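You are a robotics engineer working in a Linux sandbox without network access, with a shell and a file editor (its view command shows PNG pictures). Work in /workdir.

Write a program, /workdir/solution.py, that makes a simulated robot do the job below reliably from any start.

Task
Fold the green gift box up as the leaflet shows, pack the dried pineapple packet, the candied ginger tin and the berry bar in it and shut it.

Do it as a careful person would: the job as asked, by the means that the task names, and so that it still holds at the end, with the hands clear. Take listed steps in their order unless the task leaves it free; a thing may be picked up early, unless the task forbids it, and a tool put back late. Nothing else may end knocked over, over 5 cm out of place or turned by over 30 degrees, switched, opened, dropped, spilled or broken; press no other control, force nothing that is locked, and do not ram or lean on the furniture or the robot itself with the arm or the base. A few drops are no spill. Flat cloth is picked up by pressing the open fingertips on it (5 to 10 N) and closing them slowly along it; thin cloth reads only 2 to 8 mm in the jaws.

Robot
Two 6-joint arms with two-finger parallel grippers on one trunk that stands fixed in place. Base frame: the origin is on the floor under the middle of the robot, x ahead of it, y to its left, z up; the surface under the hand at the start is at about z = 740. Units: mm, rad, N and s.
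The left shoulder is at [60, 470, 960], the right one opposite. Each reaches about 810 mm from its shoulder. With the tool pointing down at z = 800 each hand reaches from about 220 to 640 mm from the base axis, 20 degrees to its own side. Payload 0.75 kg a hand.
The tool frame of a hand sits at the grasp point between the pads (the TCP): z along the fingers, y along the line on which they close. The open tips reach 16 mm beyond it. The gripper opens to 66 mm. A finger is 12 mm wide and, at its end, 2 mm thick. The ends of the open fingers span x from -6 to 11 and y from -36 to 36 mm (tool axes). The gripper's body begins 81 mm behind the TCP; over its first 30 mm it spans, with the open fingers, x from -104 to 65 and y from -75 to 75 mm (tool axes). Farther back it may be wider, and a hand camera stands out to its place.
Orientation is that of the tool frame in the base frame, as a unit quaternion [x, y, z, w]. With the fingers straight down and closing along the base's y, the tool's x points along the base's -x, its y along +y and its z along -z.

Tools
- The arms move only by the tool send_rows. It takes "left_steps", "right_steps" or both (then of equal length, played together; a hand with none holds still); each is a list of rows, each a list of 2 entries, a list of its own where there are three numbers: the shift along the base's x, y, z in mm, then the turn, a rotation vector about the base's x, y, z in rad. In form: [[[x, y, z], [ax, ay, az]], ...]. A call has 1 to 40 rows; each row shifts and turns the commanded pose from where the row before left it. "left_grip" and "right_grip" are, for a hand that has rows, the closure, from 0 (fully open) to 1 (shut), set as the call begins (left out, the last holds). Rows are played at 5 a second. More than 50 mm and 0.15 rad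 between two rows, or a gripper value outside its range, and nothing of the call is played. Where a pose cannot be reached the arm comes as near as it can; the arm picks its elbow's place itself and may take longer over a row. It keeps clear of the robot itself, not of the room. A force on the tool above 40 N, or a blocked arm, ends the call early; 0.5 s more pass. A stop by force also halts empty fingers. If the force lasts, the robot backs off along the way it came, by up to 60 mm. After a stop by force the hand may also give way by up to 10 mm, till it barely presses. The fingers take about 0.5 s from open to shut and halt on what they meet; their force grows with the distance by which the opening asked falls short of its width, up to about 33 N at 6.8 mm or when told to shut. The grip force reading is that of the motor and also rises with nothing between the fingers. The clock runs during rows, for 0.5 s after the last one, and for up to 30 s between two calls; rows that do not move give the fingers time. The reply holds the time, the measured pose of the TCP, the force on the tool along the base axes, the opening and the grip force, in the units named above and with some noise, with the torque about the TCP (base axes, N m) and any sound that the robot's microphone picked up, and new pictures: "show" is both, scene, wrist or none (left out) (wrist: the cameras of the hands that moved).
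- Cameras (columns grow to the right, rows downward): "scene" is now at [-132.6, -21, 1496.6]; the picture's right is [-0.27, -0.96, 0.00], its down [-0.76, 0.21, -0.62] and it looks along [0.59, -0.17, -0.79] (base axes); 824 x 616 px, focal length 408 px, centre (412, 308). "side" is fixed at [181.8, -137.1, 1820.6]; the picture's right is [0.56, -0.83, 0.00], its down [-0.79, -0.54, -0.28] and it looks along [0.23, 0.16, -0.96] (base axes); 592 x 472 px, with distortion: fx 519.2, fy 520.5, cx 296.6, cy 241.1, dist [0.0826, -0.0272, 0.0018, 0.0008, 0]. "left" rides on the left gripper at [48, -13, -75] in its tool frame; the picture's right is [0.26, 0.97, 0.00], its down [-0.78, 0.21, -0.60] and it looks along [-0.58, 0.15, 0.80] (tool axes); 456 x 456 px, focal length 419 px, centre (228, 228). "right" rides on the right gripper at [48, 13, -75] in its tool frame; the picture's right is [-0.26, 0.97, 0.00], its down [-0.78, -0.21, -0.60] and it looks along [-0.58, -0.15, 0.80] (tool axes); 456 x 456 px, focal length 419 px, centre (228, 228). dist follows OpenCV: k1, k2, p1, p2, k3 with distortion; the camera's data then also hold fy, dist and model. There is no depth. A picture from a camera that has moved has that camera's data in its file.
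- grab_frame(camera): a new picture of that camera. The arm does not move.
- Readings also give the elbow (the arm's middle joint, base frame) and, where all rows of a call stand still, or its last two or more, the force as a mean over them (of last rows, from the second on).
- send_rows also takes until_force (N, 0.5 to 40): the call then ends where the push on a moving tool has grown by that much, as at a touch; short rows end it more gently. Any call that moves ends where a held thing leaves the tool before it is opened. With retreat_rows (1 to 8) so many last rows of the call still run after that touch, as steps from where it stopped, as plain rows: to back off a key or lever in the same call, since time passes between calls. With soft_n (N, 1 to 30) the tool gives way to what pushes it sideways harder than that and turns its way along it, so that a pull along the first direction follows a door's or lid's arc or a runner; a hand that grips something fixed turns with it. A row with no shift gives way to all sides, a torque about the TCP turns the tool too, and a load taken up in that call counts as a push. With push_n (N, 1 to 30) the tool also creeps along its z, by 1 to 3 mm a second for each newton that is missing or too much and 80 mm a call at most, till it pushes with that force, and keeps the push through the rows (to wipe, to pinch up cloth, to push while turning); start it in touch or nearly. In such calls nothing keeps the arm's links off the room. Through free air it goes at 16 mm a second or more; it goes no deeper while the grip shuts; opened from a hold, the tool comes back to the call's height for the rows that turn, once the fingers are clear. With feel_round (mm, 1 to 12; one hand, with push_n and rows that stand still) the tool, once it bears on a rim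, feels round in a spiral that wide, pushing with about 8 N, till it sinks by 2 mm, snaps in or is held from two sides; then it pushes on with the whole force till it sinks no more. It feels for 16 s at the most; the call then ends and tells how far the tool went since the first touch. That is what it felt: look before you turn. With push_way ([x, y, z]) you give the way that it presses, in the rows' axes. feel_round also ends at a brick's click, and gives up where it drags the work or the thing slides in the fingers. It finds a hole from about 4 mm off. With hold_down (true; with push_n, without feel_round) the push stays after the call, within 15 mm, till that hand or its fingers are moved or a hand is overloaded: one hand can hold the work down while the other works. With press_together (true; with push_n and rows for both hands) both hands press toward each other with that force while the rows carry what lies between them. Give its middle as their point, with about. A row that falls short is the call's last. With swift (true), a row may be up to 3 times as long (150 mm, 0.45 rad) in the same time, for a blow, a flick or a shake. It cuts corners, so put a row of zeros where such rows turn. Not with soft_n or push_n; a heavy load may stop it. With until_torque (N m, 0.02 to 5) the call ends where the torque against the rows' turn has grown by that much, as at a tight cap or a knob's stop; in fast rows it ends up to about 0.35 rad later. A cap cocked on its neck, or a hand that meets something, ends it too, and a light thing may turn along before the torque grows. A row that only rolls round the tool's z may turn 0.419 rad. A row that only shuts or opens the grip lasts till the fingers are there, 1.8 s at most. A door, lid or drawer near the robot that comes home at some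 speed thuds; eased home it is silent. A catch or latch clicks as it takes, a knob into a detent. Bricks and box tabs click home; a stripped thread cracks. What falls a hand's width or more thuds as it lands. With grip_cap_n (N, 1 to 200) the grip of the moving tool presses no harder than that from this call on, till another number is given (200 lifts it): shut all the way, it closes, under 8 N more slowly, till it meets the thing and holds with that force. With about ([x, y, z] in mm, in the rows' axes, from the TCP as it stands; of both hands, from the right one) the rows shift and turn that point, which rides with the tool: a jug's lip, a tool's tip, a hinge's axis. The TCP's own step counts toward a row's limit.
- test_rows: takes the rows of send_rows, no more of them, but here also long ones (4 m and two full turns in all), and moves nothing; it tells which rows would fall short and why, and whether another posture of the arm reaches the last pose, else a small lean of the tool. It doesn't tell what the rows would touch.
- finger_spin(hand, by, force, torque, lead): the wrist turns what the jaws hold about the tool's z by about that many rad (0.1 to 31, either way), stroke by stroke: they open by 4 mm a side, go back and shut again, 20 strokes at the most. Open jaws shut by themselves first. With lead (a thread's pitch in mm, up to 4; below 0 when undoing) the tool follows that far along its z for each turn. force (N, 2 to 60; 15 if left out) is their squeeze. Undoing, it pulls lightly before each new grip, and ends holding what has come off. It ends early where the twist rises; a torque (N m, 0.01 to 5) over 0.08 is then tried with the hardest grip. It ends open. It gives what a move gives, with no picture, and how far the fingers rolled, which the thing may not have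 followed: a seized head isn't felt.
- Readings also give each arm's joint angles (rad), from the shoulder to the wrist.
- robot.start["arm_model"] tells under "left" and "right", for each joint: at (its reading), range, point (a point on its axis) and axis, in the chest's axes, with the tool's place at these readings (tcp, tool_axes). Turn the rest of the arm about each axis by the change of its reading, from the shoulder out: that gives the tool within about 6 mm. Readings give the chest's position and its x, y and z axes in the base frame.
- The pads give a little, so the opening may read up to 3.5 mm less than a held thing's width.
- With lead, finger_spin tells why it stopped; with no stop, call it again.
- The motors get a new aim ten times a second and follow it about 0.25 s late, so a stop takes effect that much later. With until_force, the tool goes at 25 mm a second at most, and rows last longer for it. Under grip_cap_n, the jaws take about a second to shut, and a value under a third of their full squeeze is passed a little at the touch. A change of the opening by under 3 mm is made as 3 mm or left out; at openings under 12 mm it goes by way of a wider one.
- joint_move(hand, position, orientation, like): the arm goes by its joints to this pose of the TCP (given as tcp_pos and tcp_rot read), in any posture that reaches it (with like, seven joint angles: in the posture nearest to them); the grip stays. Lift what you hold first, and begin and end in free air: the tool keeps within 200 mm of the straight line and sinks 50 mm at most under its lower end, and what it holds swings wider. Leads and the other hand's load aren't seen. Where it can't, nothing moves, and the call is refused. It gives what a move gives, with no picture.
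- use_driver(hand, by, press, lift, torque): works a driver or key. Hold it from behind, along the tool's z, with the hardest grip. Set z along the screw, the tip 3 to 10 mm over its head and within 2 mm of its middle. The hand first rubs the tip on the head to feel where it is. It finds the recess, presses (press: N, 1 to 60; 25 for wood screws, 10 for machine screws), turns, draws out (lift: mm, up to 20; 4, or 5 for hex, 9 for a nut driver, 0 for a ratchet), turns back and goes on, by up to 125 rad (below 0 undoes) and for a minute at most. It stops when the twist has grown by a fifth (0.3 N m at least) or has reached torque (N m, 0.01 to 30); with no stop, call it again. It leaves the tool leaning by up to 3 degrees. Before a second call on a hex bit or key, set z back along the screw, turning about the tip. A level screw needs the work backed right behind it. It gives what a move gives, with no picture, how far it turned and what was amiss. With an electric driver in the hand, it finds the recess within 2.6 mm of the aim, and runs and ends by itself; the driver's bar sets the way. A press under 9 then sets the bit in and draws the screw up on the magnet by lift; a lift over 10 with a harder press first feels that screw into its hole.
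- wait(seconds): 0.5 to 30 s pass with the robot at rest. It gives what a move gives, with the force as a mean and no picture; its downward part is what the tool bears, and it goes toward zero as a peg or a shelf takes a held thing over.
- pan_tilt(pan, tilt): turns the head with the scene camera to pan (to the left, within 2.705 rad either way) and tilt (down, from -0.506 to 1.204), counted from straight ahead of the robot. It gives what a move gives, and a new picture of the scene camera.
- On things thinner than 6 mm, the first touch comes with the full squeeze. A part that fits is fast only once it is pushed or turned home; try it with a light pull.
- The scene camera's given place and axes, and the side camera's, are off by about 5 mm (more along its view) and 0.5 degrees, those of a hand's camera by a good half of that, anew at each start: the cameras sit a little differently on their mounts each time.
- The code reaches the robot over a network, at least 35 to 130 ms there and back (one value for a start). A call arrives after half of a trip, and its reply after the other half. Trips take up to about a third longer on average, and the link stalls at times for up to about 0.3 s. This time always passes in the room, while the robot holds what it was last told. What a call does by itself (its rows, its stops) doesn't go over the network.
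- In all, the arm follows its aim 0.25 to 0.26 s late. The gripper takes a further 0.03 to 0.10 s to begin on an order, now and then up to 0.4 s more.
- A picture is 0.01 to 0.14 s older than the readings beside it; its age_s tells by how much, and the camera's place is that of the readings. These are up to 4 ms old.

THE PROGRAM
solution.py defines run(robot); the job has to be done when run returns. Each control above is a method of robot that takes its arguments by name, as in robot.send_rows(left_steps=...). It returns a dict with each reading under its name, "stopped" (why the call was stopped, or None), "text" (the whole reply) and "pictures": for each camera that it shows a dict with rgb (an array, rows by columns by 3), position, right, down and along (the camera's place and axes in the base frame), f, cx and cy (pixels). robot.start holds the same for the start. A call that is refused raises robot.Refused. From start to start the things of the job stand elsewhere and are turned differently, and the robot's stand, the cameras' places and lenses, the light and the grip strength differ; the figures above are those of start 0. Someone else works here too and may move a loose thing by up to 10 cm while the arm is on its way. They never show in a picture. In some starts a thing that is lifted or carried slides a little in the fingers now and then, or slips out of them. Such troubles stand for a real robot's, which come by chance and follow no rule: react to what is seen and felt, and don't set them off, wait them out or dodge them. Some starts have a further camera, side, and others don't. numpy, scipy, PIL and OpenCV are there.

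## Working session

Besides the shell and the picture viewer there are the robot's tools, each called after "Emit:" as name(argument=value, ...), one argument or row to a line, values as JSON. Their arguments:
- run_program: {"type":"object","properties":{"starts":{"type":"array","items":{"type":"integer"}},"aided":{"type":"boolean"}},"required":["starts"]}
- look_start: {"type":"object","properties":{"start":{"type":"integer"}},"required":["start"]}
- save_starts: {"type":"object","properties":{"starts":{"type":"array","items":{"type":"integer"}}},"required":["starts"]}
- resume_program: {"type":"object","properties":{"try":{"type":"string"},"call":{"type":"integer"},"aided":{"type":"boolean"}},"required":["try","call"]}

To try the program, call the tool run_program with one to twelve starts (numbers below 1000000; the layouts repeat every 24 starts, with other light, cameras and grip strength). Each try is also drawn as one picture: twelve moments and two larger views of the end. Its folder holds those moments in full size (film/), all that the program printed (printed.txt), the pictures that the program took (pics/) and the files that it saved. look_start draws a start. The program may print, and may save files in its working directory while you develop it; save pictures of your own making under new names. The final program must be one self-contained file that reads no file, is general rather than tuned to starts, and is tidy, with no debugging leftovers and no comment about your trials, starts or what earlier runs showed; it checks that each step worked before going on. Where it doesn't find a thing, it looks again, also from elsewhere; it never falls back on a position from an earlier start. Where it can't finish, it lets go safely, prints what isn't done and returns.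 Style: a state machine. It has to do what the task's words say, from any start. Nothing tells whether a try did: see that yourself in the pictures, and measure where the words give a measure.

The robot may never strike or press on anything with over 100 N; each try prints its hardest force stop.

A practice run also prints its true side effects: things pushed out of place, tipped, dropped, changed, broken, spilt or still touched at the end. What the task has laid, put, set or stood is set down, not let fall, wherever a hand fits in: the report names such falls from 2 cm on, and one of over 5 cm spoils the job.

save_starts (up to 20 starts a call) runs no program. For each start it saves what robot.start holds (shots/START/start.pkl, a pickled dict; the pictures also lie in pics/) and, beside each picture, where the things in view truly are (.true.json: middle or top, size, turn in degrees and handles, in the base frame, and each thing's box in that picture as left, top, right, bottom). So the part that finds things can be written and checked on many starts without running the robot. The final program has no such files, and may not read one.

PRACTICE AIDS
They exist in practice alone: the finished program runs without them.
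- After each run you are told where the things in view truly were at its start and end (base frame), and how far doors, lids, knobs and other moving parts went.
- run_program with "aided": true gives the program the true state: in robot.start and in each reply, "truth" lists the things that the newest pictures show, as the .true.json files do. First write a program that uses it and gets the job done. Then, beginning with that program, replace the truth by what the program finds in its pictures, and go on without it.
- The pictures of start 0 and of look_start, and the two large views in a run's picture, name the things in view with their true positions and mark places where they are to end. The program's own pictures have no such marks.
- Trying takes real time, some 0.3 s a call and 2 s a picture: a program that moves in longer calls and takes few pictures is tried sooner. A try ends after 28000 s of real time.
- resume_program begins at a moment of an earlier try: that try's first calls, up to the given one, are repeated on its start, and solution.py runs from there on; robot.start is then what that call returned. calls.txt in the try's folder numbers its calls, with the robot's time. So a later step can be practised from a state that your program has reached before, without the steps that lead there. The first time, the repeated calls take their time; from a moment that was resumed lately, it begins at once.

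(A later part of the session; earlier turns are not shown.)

View /workdir/v/a.png

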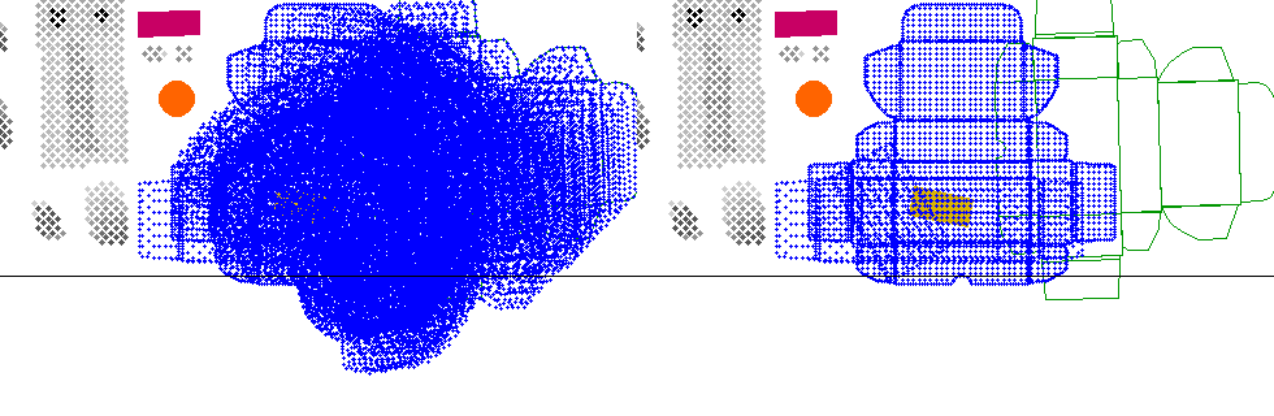

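```bash
cd /workdir && ls && wc -l src/* && cat src/00_dev.py src/10_geom.py src/20_arm.py
```

```text
__pycache__
dbg.py
det.sh
dev
dry.py
dryall.sh
drymap.py
ed.py
last.sh
lay.py
layouts.pkl
lib.py
log.sh
mk.sh
mont.py
mp.py
off.py
old_exp
pics
runs
shots
solution.py
src
src_old
start0
t6.py
t7.py
t8.py
v
     7 src/00_dev.py
    74 src/10_geom.py
   321 src/20_arm.py
   271 src/30_flat.py
   147 src/32_things.py
   121 src/35_box.py
   128 src/40_plan.py
   115 src/42_look.py
   129 src/43_touch.py
   158 src/44_goods.py
   107 src/46_align.py
   267 src/47_fold.py
    96 src/48_pack.py
    91 src/49_lid.py
   177 src/50_job.py
   111 src/90_exp.py
  2320 total
import pickle, sys, time, json
import numpy as np
np.set_printoptions(precision=2,suppress=True,linewidth=200)
_OUT=[None]
def trace(*a):
    if _OUT[0] is None: print(*a)
    else: print(*[round(float(x),2) if isinstance(x,(float,np.floating)) else x for x in a],file=_OUT[0],flush=True)
import collections
import contextlib
import itertools

import numpy as np
import cv2
from scipy.ndimage import map_coordinates
from scipy.optimize import least_squares
from scipy.spatial import ConvexHull, cKDTree
from scipy.spatial.distance import cdist
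from scipy.spatial.transform import Rotation

DEG = np.pi / 180
TABLE = 740.0
HANDS = LEFT, RIGHT = "left", "right"
OTHER = {LEFT: RIGHT, RIGHT: LEFT}
SIGN = {LEFT: -1, RIGHT: 1}  # of the box's x on that side
UP = np.array([0.0, 0.0, 1.0])
ZERO = np.zeros(3)
DOWN = np.diag([-1.0, 1.0, -1.0])


class Failed(Exception):
    """A step of the job that cannot be completed."""


class Stopped(Failed):
    """A move that ended early."""


# ---------------------------------------------------------------- geometry

def vec(*values):
    return np.array(values, float)


def unit(v):
    v = np.asarray(v, float)
    return v / np.linalg.norm(v)


def rot(v):
    return cv2.Rodrigues(np.asarray(v, float))[0]


def rotvec(R):
    return Rotation.from_matrix(R).as_rotvec()


def rx(a):
    c, s = np.cos(a), np.sin(a)
    return np.array([[1, 0, 0], [0, c, -s], [0, s, c]])


def ry(a):
    c, s = np.cos(a), np.sin(a)
    return np.array([[c, 0, s], [0, 1, 0], [-s, 0, c]])


def rz(a):
    c, s = np.cos(a), np.sin(a)
    return np.array([[c, -s, 0], [s, c, 0], [0, 0, 1]])


def wrap(a):
    return (a + np.pi) % (2 * np.pi) - np.pi


def tool_frame(along, closing):
    """Tool axes with the fingers along one direction and the jaws closing near another."""
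    z = unit(along)
    y = unit(np.asarray(closing, float) - z * np.dot(closing, z))
    return np.column_stack([np.cross(y, z), y, z])


# ---------------------------------------------------------------- the arms

SHOULDER = {"left": vec(60, 470, 960), "right": vec(60, -470, 960)}
JOINT_LOW = vec(-3.05, -1.81, 0.035, -3.05, -1.83, -3.05)
JOINT_HIGH = vec(3.05, 1.221, 3.10, 3.05, 2.199, 3.05)
UPPER_ARM, FOREARM, HAND_LENGTH = vec(59.55, 0, 300), 300.0, 199.7
JOINT_STIFFNESS = vec(65, 300, 200, 17, 100, 10) * 1000  # N mm / rad
TIP = vec(2.8, 0, 16.2)  # middle of the finger ends in the tool frame
OPEN = 66.0


def forward(hand, q, joints=False):
    """Nominal tool pose; with joints, also a point on each joint axis and the axes."""
    R0 = rz(q[0])
    R1 = R0 @ ry(q[1])
    R2 = R1 @ ry(q[2])
    R3 = R2 @ rz(q[3])
    R = R3 @ ry(q[4]) @ rz(q[5])
    shoulder = SHOULDER[hand]
    elbow = shoulder + R1 @ UPPER_ARM
    wrist = elbow + FOREARM * R2[:, 2]
    p = wrist + HAND_LENGTH * R[:, 2]
    if not joints:
        return p, R
    return (p, R, np.array([shoulder, shoulder, elbow, elbow, wrist, wrist]),
            np.array([[0, 0, 1], R0[:, 1], R0[:, 1], R2[:, 2], R3[:, 1], R[:, 2]]))


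def inverse(hand, p, R):
    """Nominal joint angles with the elbow up, or None beyond the arm's reach."""
    w = p - HAND_LENGTH * R[:, 2] - SHOULDER[hand]
    upper, crank = np.linalg.norm(UPPER_ARM), np.arctan2(UPPER_ARM[0], UPPER_ARM[2])
    c = (w @ w - upper ** 2 - FOREARM ** 2) / (2 * upper * FOREARM)
    if abs(c) > 1:
        return None
    bend = np.arccos(c)
    q0 = np.arctan2(w[1], w[0])
    q1 = np.arctan2(np.hypot(w[0], w[1]), w[2]) - np.arctan2(FOREARM * np.sin(bend), upper + FOREARM * c) - crank
    M = (rz(q0) @ ry(q1 + bend + crank)).T @ R
    return vec(q0, q1, bend + crank, np.arctan2(M[1, 2], M[0, 2]),
               np.arccos(np.clip(M[2, 2], -1, 1)), np.arctan2(M[2, 1], -M[2, 0]))


def jacobian(hand, q):
    p, _, points, axes = forward(hand, q, True)
    return np.cross(axes, p - points).T


def finger_corners(gap, side):
    """Corners of one wedge-shaped finger in the tool frame."""
    corners = [(x, y, 16.3) for x in (-2.2, 7.9) for y in (0.1, 1.75)]
    corners += [(x, y, -40) for x in (-20.7, 19.1) for y in (5.2, 26.8)]
    return (np.array(corners) + (0, gap / 2, 0)) * (1, side, 1)


def block_surface(low, high, step=10.0):
    """Points all over the faces of a block."""
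    axes = [np.linspace(a, b, 2 + int((b - a) / step)) for a, b in zip(low, high)]
    grid = np.stack(np.meshgrid(*axes), -1).reshape(-1, 3)
    return grid[((grid == low) | (grid == high)).any(1)]


# The hand as blocks in the tool frame: rail, motor, long bracket, camera. A finger is a wedge.
HAND_BLOCKS = np.array([[(-35, -75, -111), (25, 75, -81)], [(-28, -32, -215), (28, 32, -111)],
                        [(-104, -23, -128), (-35, 23, -81)], [(25, -30, -111), (65, 30, -78)]], float)
HAND_SURFACE = np.vstack([block_surface(*block) for block in HAND_BLOCKS])
FINGER_SURFACE = np.vstack([finger_corners(0, 1)[:4] * (1 - t) + finger_corners(0, 1)[4:] * t
                            for t in np.linspace(0, 1.7, 18)])
FINGER_FACES = np.unique(ConvexHull(FINGER_SURFACE).equations.round(3), axis=0)
FOREARM_RADIUS = 33.0


def at_tip(tip, R):
    """The tool pose that has the finger ends at this point."""
    return tip - R @ TIP, R


def tip_drop(R, gap):
    """How far the lowest corner of the fingers lies under the middle of their ends."""
    corners = np.vstack([finger_corners(gap, side)[:4] for side in (1, -1)]) - TIP
    return -(corners @ R[2]).min()


def picture_pose(picture):
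    axes = np.column_stack([picture["right"], picture["down"], picture["along"]])
    return np.array(picture["position"], float), Rotation.from_matrix(axes).as_matrix()


class Arm:
    """One arm: its calibration, its latest reading and the slack of its joints."""

    # joint zeros (rad), base shift (mm), base tilt (rad), camera shift (mm), camera turn (rad)
    ERROR_SIZE = np.r_[vec(2, 1, 1, 4, 1.5, 2) * DEG, 9, 9, 1.5, 0.4 * DEG, 0.4 * DEG, 3, 3, 3, [0.8 * DEG] * 3]

    def __init__(self, name, start):
        self.name = name
        self.side = 1 if name == "left" else -1
        self.error = np.zeros(17)
        self.read(start)
        p, R = forward(name, self.q)
        c, C = picture_pose(start["pictures"][name])
        self.camera_at, self.camera_axes = R.T @ (c - p), R.T @ C
        self.command = self.q.copy()   # joint angles of the commanded pose
        self.goal = self.q.copy()      # where that command is meant to bring the joints
        self.load = np.zeros(3)        # the force with which the fingertips are meant to push there
        self.strained = self.q.copy()  # the goal plus the give of the joints under that force
        self.way = np.ones(6)          # the way each joint last turned
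        self.trim = np.zeros(6)
        self.carried = None            # points on what the jaws hold, in the tool frame

    def read(self, reply):
        p = np.array(reply[self.name + "_tcp_pos"], float)
        q = inverse(self.name, p, Rotation.from_quat(reply[self.name + "_tcp_rot"]).as_matrix())
        if q is None:
            flip = np.where([1, 0, 0, 1, 0, 1], -self.side, 1)
            q = np.array(reply[self.name + "_joint angles"])[[0, 1, 3, 4, 5, 6]] * flip
        self.q = q
        self.gap = reply[self.name + "_finger_gap"]
        self.force = np.array(reply[self.name + "_ft_force"], float)

    def pose(self, q=None, error=None):
        """True pose of the tool at the given joint readings."""
        e = self.error if error is None else error
        p, R = forward(self.name, (self.q if q is None else q) + e[:6])
        tilt = rot((e[9], e[10], 0))
        return SHOULDER[self.name] + tilt @ (p - SHOULDER[self.name]) + e[6:9], tilt @ R

    def tip(self, q=None):
        p, R = self.pose(q)
        return p + R @ TIP

    def camera_in_tool(self, error=None):
        e = self.error if error is None else error
        return self.camera_at + e[11:14], self.camera_axes @ rot(e[14:17])

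    def camera(self, picture, error=None):
        """True pose of the hand camera when it took the picture."""
        c, C = picture_pose(picture)
        R = C @ self.camera_axes.T
        q = inverse(self.name, c - R @ self.camera_at, R)
        p, R = self.pose(q, error)
        at, axes = self.camera_in_tool(error)
        return p + R @ at, R @ axes

    def solve(self, p, R, margin=0.045):
        """Joint readings at which the tool truly has this pose, or None."""
        e = self.error
        tilt = rot((e[9], e[10], 0))
        q = inverse(self.name, SHOULDER[self.name] + tilt.T @ (p - e[6:9] - SHOULDER[self.name]), tilt.T @ R)
        if q is None:
            return None
        q = q - e[:6]
        upper = JOINT_HIGH - margin * vec(1, 0.2, 1, 1, 1, 1)
        if np.any(q < JOINT_LOW + margin) or np.any(q > upper) or q[2] < 0.5 or q[4] < 0.2:
            return None
        return q

    def forearm(self, q):
        _, _, points, _ = forward(self.name, q, True)
        return points[2] + self.error[6:9], points[4] + self.error[6:9]

    def surface(self, q=None, gap=None):
        """Points on the hand and forearm at q, or else at the goal."""
        q = self.goal if q is None else q
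        p, R = self.pose(q)
        finger = FINGER_SURFACE + (0, (self.gap if gap is None else gap) / 2, 0)
        elbow, wrist = self.forearm(q)
        across = tool_frame(wrist - elbow, (0.1, 0.1, 1))
        ring = FOREARM_RADIUS * np.array([across @ rz(a)[:, 0] for a in np.arange(12) * np.pi / 6])
        return np.vstack([np.vstack([HAND_SURFACE, finger, finger * (1, -1, 1)]) @ R.T + p]
                         + [elbow + (wrist - elbow) * t + ring for t in np.linspace(0, 1.1, 18)])

    def clearance(self, q, gap, points):
        """How far the hand with the forearm, and how far the fingers, stay from the points; exact up to 60 mm."""
        p, R = self.pose(q)
        local = (points - p) @ R
        local = np.vstack([local[(abs(local - (-20, 0, -100)) < (145, 135, 175)).all(1)], (0, 0, 77)])
        body = np.maximum(np.maximum(HAND_BLOCKS[:, None, 0] - local, local - HAND_BLOCKS[:, None, 1]), 0)
        elbow, wrist = self.forearm(q)
        high = np.vstack([points[points[:, 2] > min(elbow[2], wrist[2]) - FOREARM_RADIUS - 60], (0, 0, 0)])
        along = np.clip((high - elbow) @ (wrist - elbow) / FOREARM ** 2, 0, 1)
        forearm = np.linalg.norm(high - elbow - np.outer(along, wrist - elbow), axis=1).min() - FOREARM_RADIUS
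        local[:, 1] = abs(local[:, 1]) - gap / 2
        return (min(np.sqrt((body ** 2).sum(2).min()), forearm),
                (local @ FINGER_FACES[:, :3].T + FINGER_FACES[:, 3]).max(1).min())

    def headroom(self, q):
        """How far the hand's body stays from the table and from the robot's own platform."""
        p, R = self.pose(q)
        body = HAND_SURFACE @ R.T + p
        nominal = np.vstack([body, p + R @ TIP]) - self.error[6:9]
        beside = np.maximum(nominal[:, 0] - 165, nominal[:, 2] - 842) - 22 * np.r_[HAND_SURFACE[:, 0] < -60, 0]
        return min(body[:, 2].min() - TABLE, beside.min())

    def pushing(self, q, force):
        """Joint goal with which the fingertips, held at q, push with this force."""
        _, R, points, axes = forward(self.name, q, True)
        return q + np.cross(axes, points[4] + R @ (TIP + (0, 0, HAND_LENGTH)) - points) @ force / JOINT_STIFFNESS

    def slack(self, q):
        """Middle and half width of the band of commands that leave the joints at q."""
        _, R, points, axes = forward(self.name, q, True)
        masses = ((0.8, 0.3 * points[1] + 0.7 * points[2]), (0.73, 0.4 * points[2] + 0.6 * points[4]),
                  (0.77, points[4] + 108 * R[:, 2] - 17 * R[:, 0]))
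        shoulder, elbow = (abs(sum(m * np.cross(at - points[j], (0, 0, -0.00981)) @ axes[j]
                                   for m, at in masses[j - 1:])) for j in (1, 2))
        return (vec(0, -0.145 * shoulder, -0.14 * elbow, 0, 0, 0) * DEG,
                vec(0.08, 0.103 * shoulder, 0.11 * elbow, 0.14, 0.16, 0.12) * DEG)

    def aim(self, q, load=(0, 0, 0)):
        """The command that takes the joints from the last goal on to q, pushing with the load."""
        self.load = np.array(load, float)
        strained = self.pushing(q, self.load)
        moving = abs(strained - self.strained) > 0.02 * DEG
        self.way = np.where(moving, np.sign(strained - self.strained), self.way)
        self.goal, self.strained = q, np.where(moving, strained, self.strained)
        middle, half = self.slack(q)
        return strained + middle + self.trim + self.way * half

    def forget(self):
        """After a stop the command is the measured pose, as near as the last reading tells it."""
        self.command, self.goal, self.strained = self.q.copy(), self.q.copy(), self.q.copy()
        self.load = np.zeros(3)


class Mover:
    """Moves both arms along true poses and keeps their readings."""

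    def __init__(self, robot):
        self.robot = robot
        self.arms = {name: Arm(name, robot.start) for name in HANDS}
        self.reply = robot.start
        self.clicks = 0

    def note(self, reply):
        self.reply = reply
        self.clicks += "click" in reply["text"]
        for arm in self.arms.values():
            arm.read(reply)
        return reply

    def synchronise(self, name):
        """Give the arm an absolute command that keeps it where it is, so that rows start from a known one."""
        arm = self.arms[name]
        arm.forget()
        command = arm.aim(arm.q.copy())
        p, R = forward(name, command)
        try:
            self.note(self.robot.joint_move(hand=name, position=p.tolist(),
                                            orientation=Rotation.from_matrix(R).as_quat().tolist()))
            arm.command = command
        except self.robot.Refused:
            pass

    def line(self, name, poses, step=25.0, turn=0.1):
        """Joint goals along straight lines through the poses."""
        arm = self.arms[name]
        p0, R0 = arm.pose(arm.goal)
        goals = []
        for p, R in poses:
            w = rotvec(R @ R0.T)
            n = int(np.ceil(max(np.linalg.norm(p - p0) / step, np.linalg.norm(w) / turn, 1e-6)))
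            goals += [arm.solve(p0 + (p - p0) * t, rot(w * t) @ R0) for t in np.arange(1, n + 1) / n]
            p0, R0 = p, R
        if any(q is None for q in goals) or abs(np.diff([arm.goal] + goals, axis=0)).max() > 1:
            raise Failed(f"the {name} arm cannot follow a way to {np.round(poses[-1][0])}")
        return goals

    def play(self, goals, gaps=None, rest=1, loads=None, **options):
        """Run lists of joint goals, one per hand, side by side; loads lists the push at each goal."""
        count = max(len(g) for g in goals.values())
        commands = {}
        for name, own in goals.items():
            arm = self.arms[name]
            pushes = (loads or {}).get(name, [arm.load] * len(own))
            commands[name] = [arm.command] + [arm.aim(q, push) for q, push in zip(own, pushes)]
            commands[name] += [commands[name][-1]] * (count - len(own))
        self.send(commands, gaps, rest, **options)

    def send(self, commands, gaps=None, rest=1, pace=48.0, **options):
        """Turn lists of joint commands into rows no longer than pace, and send them."""
        rows = {name: [] for name in commands}
        poses = {name: [forward(name, q) for q in own] for name, own in commands.items()}
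        for k in range(1, len(next(iter(poses.values())))):
            moves = {name: (own[k][0] - own[k - 1][0], rotvec(own[k][1] @ own[k - 1][1].T))
                     for name, own in poses.items()}
            n = 1 + int(max(max(np.linalg.norm(d) / pace, np.linalg.norm(w) / 0.145) for d, w in moves.values()))
            for name, (d, w) in moves.items():
                rows[name] += [[(d / n).tolist(), (w / n).tolist()]] * n
        for name in rows:
            rows[name] += [[[0, 0, 0], [0, 0, 0]]] * rest
            self.arms[name].command = commands[name][-1]
        for first in range(0, len(next(iter(rows.values()))), 40):
            call = {name + "_steps": own[first:first + 40] for name, own in rows.items()}
            for name, gap in (gaps or {}).items():
                call[name + "_grip"] = float(np.clip(1 - gap / OPEN, 0, 1))
            reply = self.note(self.robot.send_rows(**call, **options))
            if reply["stopped"] or "out of reach" in reply["text"]:
                for name in HANDS:
                    self.synchronise(name)
                raise Stopped(f"a move fell short: {reply['stopped'] or 'out of reach'}")

    def go(self, name, *poses, gap=None, step=25.0, turn=0.1, **options):
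        self.play({name: self.line(name, poses, step, turn)}, None if gap is None else {name: gap}, **options)

    def grip(self, name, gap, rest=4, **options):
        self.send({name: [self.arms[name].command]}, {name: gap}, rest, **options)

    def settle(self, name, tolerance=1.0):
        """In free air, trim the command until the fingertips truly are at the goal. A stretched arm is left be."""
        arm = self.arms[name]
        for allowed in tolerance * vec(1, 1.3, 1.7) + np.interp(arm.goal[2], (0.6, 0.9), (2, 0)):
            if np.linalg.norm(arm.tip() - arm.tip(arm.goal)) < allowed:
                break
            miss = arm.goal - arm.q
            miss[abs(miss) * np.maximum(np.linalg.norm(jacobian(name, arm.q), axis=0), 60) < 0.3] = 0
            way = np.where(miss == 0, arm.way, np.sign(miss))
            arm.trim += miss * np.where(way == arm.way, 0.9, 0.5)
            arm.way = way
            self.send({name: [arm.command, arm.aim(arm.goal)]}, rest=2)
```

```bash
cd /workdir && cat src/30_flat.py src/35_box.py src/42_look.py
```

```text
# ---------------------------------------------------------------- the flat blank

CARD = 1.5
# Right half of the blank's outline. Box frame: origin under the middle of the floor, y toward the lid.
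HALF_OUTLINE = np.array([
    (0, -90.2), (3.9, -91.1), (5.9, -92), (9.3, -95.4), (11.2, -101), (83.5, -101), (84.8, -99.5), (105.4, -98),
    (130.3, -83.6), (130.2, -57.4), (125.1, -52), (135.4, -51.9), (136.7, -48.9), (189, -45.8), (189, 45.8),
    (136.7, 48.9), (135.4, 51.9), (125.1, 52), (130.2, 57.4), (130.2, 83.5), (105.4, 97.9), (84.8, 99.5),
    (77.1, 101.8), (90.6, 107.1), (100.6, 115.8), (111.2, 130.4), (119.2, 145.2), (119.2, 181.2), (78.5, 195.5),
    (77.1, 199.9), (73.4, 201.1), (73.2, 224.3), (71.4, 231.8), (66.9, 238.4), (60.6, 242.9), (52.9, 245), (0, 245)])
OUTLINE = np.vstack([HALF_OUTLINE, (HALF_OUTLINE * (-1, 1))[-2:0:-1]])


def along_polygon(corners, step):
    """Evenly spread points on a counter-clockwise polygon, and the outward normals there."""
    points, normals = [], []
    for a, b in zip(corners, np.roll(corners, -1, axis=0)):
        n = max(1, int(np.linalg.norm(b - a) / step))
        points.append(a + np.outer((np.arange(n) + 0.5) / n, b - a))
        normals.append(np.tile(unit((b[1] - a[1], a[0] - b[0])), (n, 1)))
    return np.vstack(points), np.vstack(normals)


RIM, RIM_NORMALS = along_polygon(OUTLINE, 0.5)
RIM_TREE = cKDTree(RIM)


class View:
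    """A picture with the pose of the camera that took it."""

    def __init__(self, picture, pose=None):
        self.picture = picture
        self.at, self.axes = pose or picture_pose(picture)
        self.f, self.centre = picture["f"], vec(picture["cx"], picture["cy"]) - 0.5
        self.image = cv2.GaussianBlur(picture["rgb"].astype(np.float32), (0, 0), 0.8)
        red, green = self.image[..., 0], self.image[..., 1]
        self.greenness = (green - red) / (green + red + 20)

    def project(self, points):
        local = (np.asarray(points, float) - self.at) @ self.axes
        return local[..., :2] / np.maximum(local[..., 2:], 1) * self.f + self.centre

    def rays(self, pixels):
        return np.column_stack([(pixels - self.centre) / self.f, np.ones(len(pixels))])

    def on_level(self, pixels, z, pose=None):
        """Where the pixels' rays meet the level z, and their depths there."""
        at, axes = pose or (self.at, self.axes)
        rays = self.rays(pixels) @ axes.T
        depth = (z - at[2]) / np.minimum(rays[:, 2], -1e-3)
        return at[:2] + rays[:, :2] * depth[:, None], depth

    def from_above(self, image, corner, size, scale, z):
        """The image on the level z, as a map whose rows run along y and whose columns run along x."""
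        x, y = np.meshgrid(corner[0] + scale * np.arange(size[0]), corner[1] + scale * np.arange(size[1]))
        pixels = self.project(np.dstack([x, y, np.full(x.shape, z)])).astype(np.float32)
        return cv2.remap(image, pixels[..., 0], pixels[..., 1], cv2.INTER_LINEAR)

    def card_mask(self):
        mask = (self.greenness > 0.08) & (self.image[..., 1] > 1.12 * self.image[..., 2])
        return cv2.morphologyEx(mask.astype(np.uint8), cv2.MORPH_OPEN, np.ones((3, 3)))

    def wood_mask(self):
        mask = (self.greenness < -0.04) & (self.image[..., 0] > 1.3 * self.image[..., 2]) & (self.image[..., 0] > 55)
        return cv2.morphologyEx(mask.astype(np.uint8), cv2.MORPH_OPEN, np.ones((3, 3)))

    def bare_mask(self, blank):
        """Pixels that show the bare table or the flat blank on it."""
        warmth, wood = np.log((self.image[..., 0] + 20) / (self.image[..., 2] + 20)), self.wood_mask() > 0
        bare = np.zeros(wood.shape, np.uint8)
        if wood.mean() > 0.1:
            bare = wood & (abs(warmth - np.percentile(warmth[wood], 75)) < 0.25)
            bare &= abs(self.greenness - np.percentile(self.greenness[wood], 35)) < 0.09
            bare = cv2.erode(np.uint8(bare) * 255, np.ones((3, 3)))
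        rim = np.column_stack([to_table((RIM + 10 * RIM_NORMALS)[::8], blank), np.full(len(RIM[::8]), TABLE)])
        return cv2.fillConvexPoly(bare, cv2.convexHull(np.int32(self.project(rim))), 255)

    def card_border(self):
        """Sub-pixel points where green card meets the wooden table."""
        contours = [c[:, 0] for c in cv2.findContours(self.card_mask(), cv2.RETR_EXTERNAL, cv2.CHAIN_APPROX_NONE)[0]
                    if len(c) > 60]
        if not contours:
            return np.zeros((0, 2))
        u, v = np.vstack(contours).T
        height, width = self.greenness.shape
        keep = cv2.dilate(self.wood_mask(), np.ones((9, 9)))[v, u] > 0
        keep &= (u > 3) & (v > 3) & (u < width - 4) & (v < height - 4)
        u, v = u[keep], v[keep]
        normals = -np.column_stack([cv2.Sobel(self.greenness, -1, 1, 0, ksize=5)[v, u],
                                    cv2.Sobel(self.greenness, -1, 0, 1, ksize=5)[v, u]])
        normals /= np.linalg.norm(normals, axis=1, keepdims=True) + 1e-9
        pixels, shifts = np.column_stack([u, v]), np.arange(-4, 4.01, 0.25)
        profile = sample(self.image[..., 1] - self.image[..., 0], pixels[:, None] + normals[:, None] * shifts[:, None])
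        profile, good = profile - (profile[:, :1] + profile[:, -1:]) / 2, (profile[:, 0] > 5) & (profile[:, -1] < -5)
        k, i = np.argmax(profile < 0, axis=1).clip(1), np.arange(len(pixels))
        shift = shifts[k - 1] + 0.25 * profile[i, k - 1] / (profile[i, k - 1] - profile[i, k] + 1e-9)
        return (pixels + normals * shift.clip(-4, 4)[:, None])[good]


def sample(image, pixels):
    return map_coordinates(image, [pixels[..., 1], pixels[..., 0]], order=1, mode="nearest")


def to_local(points, place):
    """Table points in the frame that a place (x, y, yaw) sets."""
    return (points - place[:2]) @ rz(place[2])[:2, :2]


def to_table(points, place):
    return np.asarray(points) @ rz(place[2])[:2, :2].T + place[:2]


def outside(outline, points):
    """How far points lie outside a convex counter-clockwise outline, by its nearest side; negative inside."""
    sides = np.roll(outline, -1, axis=0) - outline
    normals = sides[:, ::-1] * (1, -1) / np.linalg.norm(sides, axis=1, keepdims=True)
    return (points @ normals.T - (outline * normals).sum(1)).max(-1)


def fit_outline(seen, start, prior, scales):
    """Match border points to the blank's outline. seen(x) gives them in the box frame, with their pixel weights."""
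    x = np.array(start, float)
    for scale in scales:
        near = RIM_TREE.query(seen(x)[0])[1]

        def misses(y):
            points, weight = seen(y)
            return np.r_[((points - RIM[near]) * RIM_NORMALS[near]).sum(1) * weight, prior(y) * min(scale, 1)]

        x = least_squares(misses, x, loss="cauchy", f_scale=scale, max_nfev=6, x_scale="jac").x
    points, weight = seen(x)
    return x, RIM_TREE.query(points)[0] * weight


def find_blank(view):
    """Place (x, y, yaw) of the flat blank in a scene picture, or None."""
    corner, size, scale = vec(0, -750), (200, 310), 4.0
    card, wood = (view.from_above(mask.astype(np.float32), corner, size, scale, TABLE)
                  for mask in (view.card_mask(), view.wood_mask()))
    evidence, best = cv2.copyMakeBorder(card - wood, 70, 70, 70, 70, cv2.BORDER_CONSTANT), (0, None)
    for yaw in np.arange(0, 360, 3) * DEG:
        shape = np.zeros((141, 141), np.float32)
        cv2.fillPoly(shape, [np.int32(np.round(to_table(OUTLINE, vec(0, 0, yaw)) / scale + 70))], 1)
        _, score, _, where = cv2.minMaxLoc(cv2.matchTemplate(evidence, shape / shape.sum(), cv2.TM_CCORR))
        if score > best[0]:
            best = score, np.r_[corner + scale * np.array(where), yaw]
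    if best[0] < 0.55:
        return None
    points, depth = view.on_level(view.card_border(), TABLE + CARD)
    near = RIM_TREE.query(to_local(points, best[1]))[0] < 20
    if near.sum() < 150:
        return None
    place, misses = fit_outline(lambda x: (to_local(points[near], x), view.f / depth[near]), best[1],
                                lambda x: x[:0], (4, 3, 2, 1, 1))
    return np.r_[place[:2], wrap(place[2])] if np.mean(misses < 2.5) > 0.7 else None


def shifted(pose, x):
    """A camera pose moved by x[:3] and turned by x[3:]."""
    return pose[0] + x[:3], rot(x[3:]) @ pose[1]


def locate_camera(view, border, place, size):
    """True camera pose from the blank's border, and the border points that agree with it."""
    def seen(x):
        points, depth = view.on_level(border, TABLE + CARD, shifted((view.at, view.axes), x))
        return to_local(points, place), view.f / depth.clip(100)

    x, misses = fit_outline(seen, np.zeros(6), lambda x: x / size, (50, 30, 20, 15, 10, 7, 5, 3, 2, 1, 1))
    return shifted((view.at, view.axes), x), misses < 1.5


def finger_edges(arm, image, gap):
    """Points on the fingers' silhouettes in a brightness image: for each, its finger, its edge and its pixel."""
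    f, centre = image["f"], vec(image["cx"], image["cy"]) - 0.5
    at, axes = arm.camera_in_tool()
    found = []
    for side in (-1, 1):
        local = (finger_corners(gap, side) - at) @ axes
        pixels = local[:, :2] / local[:, 2:] * f + centre
        hull = ConvexHull(pixels).vertices
        for a, b in zip(hull, np.roll(hull, -1)):
            length = np.linalg.norm(pixels[b] - pixels[a])
            if min(a, b) > 3 or length < 20:
                continue
            way = (pixels[b] - pixels[a]) / length
            normal = vec(way[1], -way[0])
            along = np.arange(7, length - 7, 2.0) if max(a, b) < 4 else np.arange(12, 130, 4.0)
            line = pixels[a] + np.outer(along, way) if a < 4 else pixels[b] - np.outer(along, way)
            line = line[(line.min(1) > 12) & (line.max(1) < 2 * centre[0] - 12)]
            found.append((side, a, b, line, normal))
    return found


def finger_points(arm, views, gap):
    """Silhouette points of the open fingers, from pictures with changing backgrounds."""
    brightness = np.mean([view.image[..., 1] for view in views], axis=0)
    change = cv2.GaussianBlur(np.log(brightness + 10), (0, 0), 0.5)
    found = []
    edges = finger_edges(arm, views[0].picture, gap)
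    for side in (-1, 1):
        own = [edge for edge in edges if edge[0] == side]
        line = np.vstack([edge[3] for edge in own])
        normal = np.vstack([np.tile(edge[4], (len(edge[3]), 1)) for edge in own])
        grid = np.mgrid[-30:31, -30:31].reshape(2, -1).T[:, None]
        step = sample(change, line + 3 * normal + grid) - sample(change, line - 3 * normal + grid)
        offset = grid[np.argmax(np.minimum(step, 0.5).mean(1))]
        shifts = np.arange(-6, 6.01, 0.25)
        for _, a, b, line, normal in own:
            slope = np.gradient(sample(brightness, (line + offset)[:, None] + np.outer(shifts, normal)), axis=1)
            weight = np.maximum(slope - 0.5 * slope.max(1, keepdims=True), 0) + 1e-9
            found.append((side, a, b, line + offset + np.outer(weight @ shifts / weight.sum(1), normal)))
    return found


def finger_misses(arm, error, points, view, gap):
    at, axes = arm.camera_in_tool(error)
    misses = []
    for side, a, b, pixels in points:
        local = (finger_corners(gap, side)[[a, b]] - at) @ axes
        ends = local[:, :2] / local[:, 2:] * view.f + view.centre
        way = unit(ends[1] - ends[0])
        misses.append((pixels - ends[0]) @ vec(way[1], -way[0]))
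    return np.concatenate(misses)


def information(arm, q, target):
    """How much a picture of the card round the target, taken at q, tells about the arm's errors."""
    corners = target + 70 * np.array([(1, 1, 0), (-1, 1, 0), (1, -1, 0), (-1, -1, 0)])

    def seen(error):
        (p, R), (at, axes) = arm.pose(q, error), arm.camera_in_tool(error)
        local = (corners - p - R @ at) @ R @ axes
        return 400 * (local[:, :2] / local[:, 2:]).ravel()

    slopes = np.array([seen(arm.error + 0.01 * step) for step in np.diag(arm.ERROR_SIZE)]) - seen(arm.error)
    return slopes @ slopes.T / 0.01 ** 2


def calibrate(arm, pictures, place):
    """Fit an arm's errors to pictures of the flat blank and of its own fingers. Tells whether they agree."""
    views = [View(picture, arm.camera(picture)) for picture in pictures]
    fingers = finger_points(arm, views, arm.gap)
    shots = []
    for view in views:
        border = view.card_border()
        border = border[::max(1, len(border) // 250)]
        if len(border) < 80:
            continue
        pose, good = locate_camera(view, border, place, np.r_[[12] * 3, [4 * DEG] * 3])
        if good.mean() > 0.7:
            border = border[good][::2]
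            near = RIM_TREE.query(to_local(view.on_level(border, TABLE + CARD, pose)[0], place))[1]
            shots.append((view, border, near))
    if len(shots) < 5:
        return False

    def misses(x):
        error, out = x * arm.ERROR_SIZE, []
        for view, border, near in shots:
            points, depth = view.on_level(border, TABLE + CARD, arm.camera(view.picture, error))
            out.append(((to_local(points, place) - RIM[near]) * RIM_NORMALS[near]).sum(1) * view.f / depth)
        return np.r_[np.concatenate(out), finger_misses(arm, error, fingers, views[0], arm.gap), x]

    x = least_squares(misses, arm.error / arm.ERROR_SIZE, loss="soft_l1", f_scale=3, max_nfev=12).x
    fit = least_squares(misses, x, loss="cauchy", max_nfev=12)
    arm.error = fit.x * arm.ERROR_SIZE
    trace("calib", arm.name, len(shots), np.median(abs(fit.fun)), np.mean(abs(fit.fun) < 1.5), np.median(abs(finger_misses(arm, arm.error, fingers, views[0], arm.gap))), fit.x)
    return np.mean(abs(fit.fun) < 1.5) > 0.85


# ---------------------------------------------------------------- the box as hinged panels

def mirrored(half):
    return np.vstack([half, (np.array(half) * (-1, 1))[::-1]])


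def make_panels():
    """For each panel: its parent, a point on its crease, the way from the crease to its free edge, its outline."""
    front = [(0.1, -90.2), (5.9, -92), (9.3, -95.4), (11.2, -101), (83.5, -101), (83.5, -50.6)]
    tuck = [(73.3, 200.7), (73.2, 224.3), (71.4, 231.8), (66.9, 238.4), (60.6, 242.9), (52.9, 245)]
    ear = np.array([(83, 52), (125.1, 52), (130.2, 57.4), (130.2, 83.5), (105.4, 98), (83, 99.6)])
    wing = [(76.5, 101.6), (90.6, 107.1), (100.6, 115.8), (111.2, 130.4), (119.2, 145.2), (119.2, 181.2), (76.5, 196.2)]
    panels = {"floor": (None, (0, 0), (0, 1), mirrored([(85.2, -50.6), (85.2, 50.6)])),
              "front": ("floor", (0, -50.6), (0, -1), mirrored(front)),
              "back": ("floor", (0, 50.6), (0, 1), mirrored([(83.5, 50.6), (83.5, 101.4)])),
              "lid": ("back", (0, 101.4), (0, 1), mirrored([(77, 101.4), (77, 200.7)])),
              "tuck": ("lid", (0, 200.7), (0, 1), mirrored(tuck))}
    for side, s in (("left", -1), ("right", 1)):
        for name, parent, x, outline in (
                ("front ear", "front", 83, ear * (1, -1)), ("back ear", "back", 83, ear), ("wing", "lid", 76.5, wing),
                ("outer", "floor", 85.2, [(85.2, -52), (135.8, -52), (135.8, 52), (85.2, 52)]),
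                ("top", side + " outer", 135.8, [(135.8, -49), (140.9, -48.7), (140.9, 48.7), (135.8, 49)]),
                ("inner", side + " top", 140.9, [(140.9, -48.7), (189, -45.8), (189, 45.8), (140.9, 48.7)])):
            panels[f"{side} {name}"] = (parent, (s * x, 0), (s, 0), np.array(outline) * (s, 1))
    return panels


PANELS = make_panels()
CREASES = [name for name in PANELS if name != "floor"]


def spread_over(outline, step=7.0):
    """Points all over a flat outline."""
    grid = np.mgrid[-200:200:step, -110:250:step].reshape(2, -1).T
    inside = [point for point in grid if cv2.pointPolygonTest(np.float32(outline), tuple(point), False) > 0]
    return np.vstack(inside + [along_polygon(outline, step / 2)[0]])


PANEL_POINTS = {name: spread_over(panel[3]) for name, panel in PANELS.items()}


class Box:
    """The box's place (x, y, yaw) on the table and the angles of its creases in degrees."""

    def __init__(self, place, angles=None, pivot=None):
        self.place = np.array(place, float)
        self.angles = {name: 0.0 for name in PANELS} | (angles or {})
        self.pivot = pivot  # the panel that lies on the table if the floor does not
        self.frames = {}

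    def bent(self, changes, pivot=None):
        return Box(self.place, self.angles | changes, pivot)

    def moved(self, place):
        return Box(place, self.angles)

    def bending(self, *keys, step=7):
        """The shapes on the way from this one through keys of crease angles."""
        shapes = [self]
        for key in keys:
            last = shapes[-1]
            count = 1 + int(max(abs(angle - last.angles[name]) for name, angle in key.items()) / step)
            shapes += [last.bent({name: last.angles[name] + (angle - last.angles[name]) * t for name, angle in key.items()},
                                 self.pivot) for t in np.arange(1, count + 1) / count]
        return shapes

    def sliding(self, place):
        """The box at places on the way to another one."""
        change = np.r_[place[:2] - self.place[:2], wrap(place[2] - self.place[2])]
        count = 2 + int(max(np.linalg.norm(change[:2]) / 8, abs(change[2]) / 0.06))
        return [self.moved(self.place + change * t) for t in np.linspace(0, 1, count)]

    def frame(self, panel="floor"):
        """Turn and shift that take a panel's points from the flat blank to where they are now."""
        if panel not in self.frames:
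            if panel == "floor":
                R, p = rz(self.place[2]), np.r_[self.place[:2], TABLE + CARD / 2]
                hinged, angle = self.pivot or "floor", -self.angles[self.pivot or "floor"]
            else:
                (R, p), hinged, angle = self.frame(PANELS[panel][0]), panel, self.angles[panel]
            _, crease, outward, _ = PANELS[hinged]
            fold, pivot = rot(vec(outward[1], -outward[0], 0) * angle * DEG), vec(*crease, 0)
            self.frames[panel] = R @ fold, p + R @ (pivot - fold @ pivot)
        return self.frames[panel]

    def point(self, x, y, z=0.0, panel="floor"):
        """Base-frame place of a point of a panel; z counts from the middle of the card toward its inner face."""
        R, p = self.frame(panel)
        return p + R @ vec(x, y, z)

    def way(self, x, y, z=0.0, panel="floor"):
        return self.frame(panel)[0] @ vec(x, y, z)

    def local(self, point):
        R, p = self.frame()
        return (point - p) @ R

    def outline(self, panel):
        R, p = self.frame(panel)
        return p + PANELS[panel][3] @ R[:, :2].T

    def surface(self, panels=PANELS):
        frames = {name: self.frame(name) for name in panels}
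        return np.vstack([p + PANEL_POINTS[name] @ R[:, :2].T for name, (R, p) in frames.items()])

    def raised(self):
        """Points on the card that stands off the table."""
        points = self.surface()
        return points[points[:, 2] > TABLE + 6]

    def pinch(self, panel, x, y, axis, depth, flip):
        """Pose (tip, axes) of jaws on a panel: the fingers point along the axis, and end this deep beyond (x, y)."""
        R = tool_frame(self.way(*axis, 0, panel), flip * self.way(0, 0, 1, panel))
        return self.point(x, y, 0, panel) + R[:, 2] * depth, R

    def tool(self, azimuth, elevation, roll=0):
        """Tool axes for a hand that leans toward an azimuth of the box; all in degrees.

        At roll 0 the jaws close level and the side of the hand with the long bracket is uppermost."""
        return rz(self.place[2] + azimuth * DEG) @ ry((270 - elevation) * DEG) @ rz(np.pi + roll * DEG)


# ---------------------------------------------------------------- looking

GOOD_SCORE = 0.53


class Observer(Planner):
    """Calibrates the arms and keeps track of the box and the goods."""

    def scene(self):
        return View(self.robot.grab_frame(camera="scene")["pictures"]["scene"])

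    def hand_view(self, name, picture=None):
        picture = picture or self.robot.grab_frame(camera=name)["pictures"][name]
        return View(picture, self.arms[name].camera(picture))

    def turn_head(self, x, y):
        self.note(self.robot.pan_tilt(pan=float(np.arctan2(y, x + 150)), tilt=float(np.arctan2(750, np.hypot(x + 140, y)))))
        return View(self.reply["pictures"]["scene"])

    def view_from(self, name, target, eyes):
        """Take a hand's camera to the first of the eye points that it can reach, and look at the target."""
        arm, points = self.arms[name], self.obstacles(name)
        at, axes = arm.camera_in_tool()
        for eye in eyes:
            turns = [tool_frame(target - eye, (1, 0.01, 0)) @ rz(roll * DEG) @ axes.T for roll in range(0, 360, 15)]
            goals = [q for q in (arm.solve(eye - R @ at, R, 0.1) for R in turns) if q is not None]
            for q in sorted(goals, key=lambda q: np.linalg.norm((q - self.parked(name)) / JOINT_STEP)):
                if self.room(name, q, OPEN, points) > 30:
                    self.travel(name, q, OPEN, rest=2, show="wrist")
                    return self.hand_view(name, self.reply["pictures"][name])
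        raise Failed(f"the {name} camera finds no place from which to see {np.round(target)}")

    def view_from_above(self, name, spot, turn=0.0):
        """A steep view of a spot on the table; turn shifts the eye round it."""
        target = np.r_[spot[:2], TABLE + 20]
        home = rz(turn) @ unit((SHOULDER[name] - target) * (1, 1, 0))
        return self.view_from(name, target, [target + UP * height + rz(aside) @ home * back for back in (40, 110, 190, 280)
                                             for height in (290, 370) for aside in (0, 0.7, -0.7)])

    def telling_poses(self, name, seed):
        """Joint angles from which pictures of the flat blank tell most about an arm's errors."""
        arm, points, rng = self.arms[name], self.obstacles(name), np.random.default_rng(seed)
        at, axes = arm.camera_in_tool()
        options = []
        for _ in range(12000):
            R = rot(np.r_[rng.normal(0, 0.35, 2) - (0.25 * arm.side, 0), 0]) @ rz(rng.uniform(-1.6, 1.6)) @ DOWN
            target = self.box.point(rng.uniform(-90, 90), rng.uniform(-30, 100))
            p = target - (R @ axes)[:, 2] * rng.uniform(210, 560) - R @ at
            q = arm.solve(p, R, 0.12) if (R @ axes)[2, 2] < -0.55 and 230 < p[0] < 540 and p[2] > TABLE + 110 else None
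            if q is not None and abs(q[3]) < 1.4 and abs(q[5]) < 2.4 and self.room(name, q, OPEN, points) > 55:
                options.append((q, information(arm, q, target)))
            if len(options) == 250:
                break
        known, chosen = np.eye(len(arm.error)), []
        while options and len(chosen) < 8:
            q, gain = options.pop(int(np.argmax([np.linalg.slogdet(known + gain)[1] for _, gain in options])))
            known, chosen = known + gain, chosen + [q]
        return chosen

    def calibrate_arm(self, name):
        """Calibrate an arm on the flat blank. Gives the views that were taken meanwhile."""
        arm = self.arms[name]
        for seed in range(3):
            poses, pictures, scenes = self.telling_poses(name, seed), [], []
            while poses:
                q = poses.pop(int(np.argmin([abs((q - arm.goal) / JOINT_STEP).max() for q in poses])))
                self.travel(name, q, OPEN, margin=45, rest=2, show="wrist")
                pictures.append(self.reply["pictures"][name])
                scenes += [self.scene()] if len(poses) in (1, 4) else []
            self.park(name)
            before = self.box.place
            self.see_blank()
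            if np.linalg.norm(self.box.point(0, 200) - Box(before).point(0, 200)) < 2 and calibrate(arm, pictures, before):
                return scenes + [self.hand_view(name, picture) for picture in pictures]
        raise Failed(f"the {name} arm's pictures do not agree")

    def see_blank(self):
        """Find the flat blank with the scene camera. Gives the view."""
        for aside in (0, 120, -120):
            view = self.turn_head(430, -50 + aside)
            place = find_blank(view)
            if place is not None:
                self.box = Box(place)
                return view
        raise Failed("the flat box is nowhere to be seen")

    def see_good(self, name):
        """Find one of the goods on the table from close by: where it was last, else where it may be, else anywhere."""
        self.park(RIGHT)
        for spot in self.spots_for(name):
            try:
                score, place = find_good(self.view_from_above(LEFT, spot), name, spot, 150)
                if score > GOOD_SCORE - 0.1 and np.linalg.norm(place[:2] - spot[:2]) > 40:
                    score, place = find_good(self.view_from_above(LEFT, place), name, place, 30)
            except Failed:
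                continue
            if score > GOOD_SCORE:
                self.goods[name] = place
                self.unsure.discard(name)
                return place
        raise Failed(f"the {name} is nowhere to be seen")

    def find_unsure(self):
        for name in sorted(self.unsure):
            self.see_good(name)

    def spots_for(self, name):
        if name in self.goods:
            yield self.goods[name]
        self.park(LEFT)
        yield find_good(self.scene(), name, (450, 50), 330)[1]
        for x, y in itertools.product((320, 520), (100, 280, -80)):
            yield vec(x, y)
```

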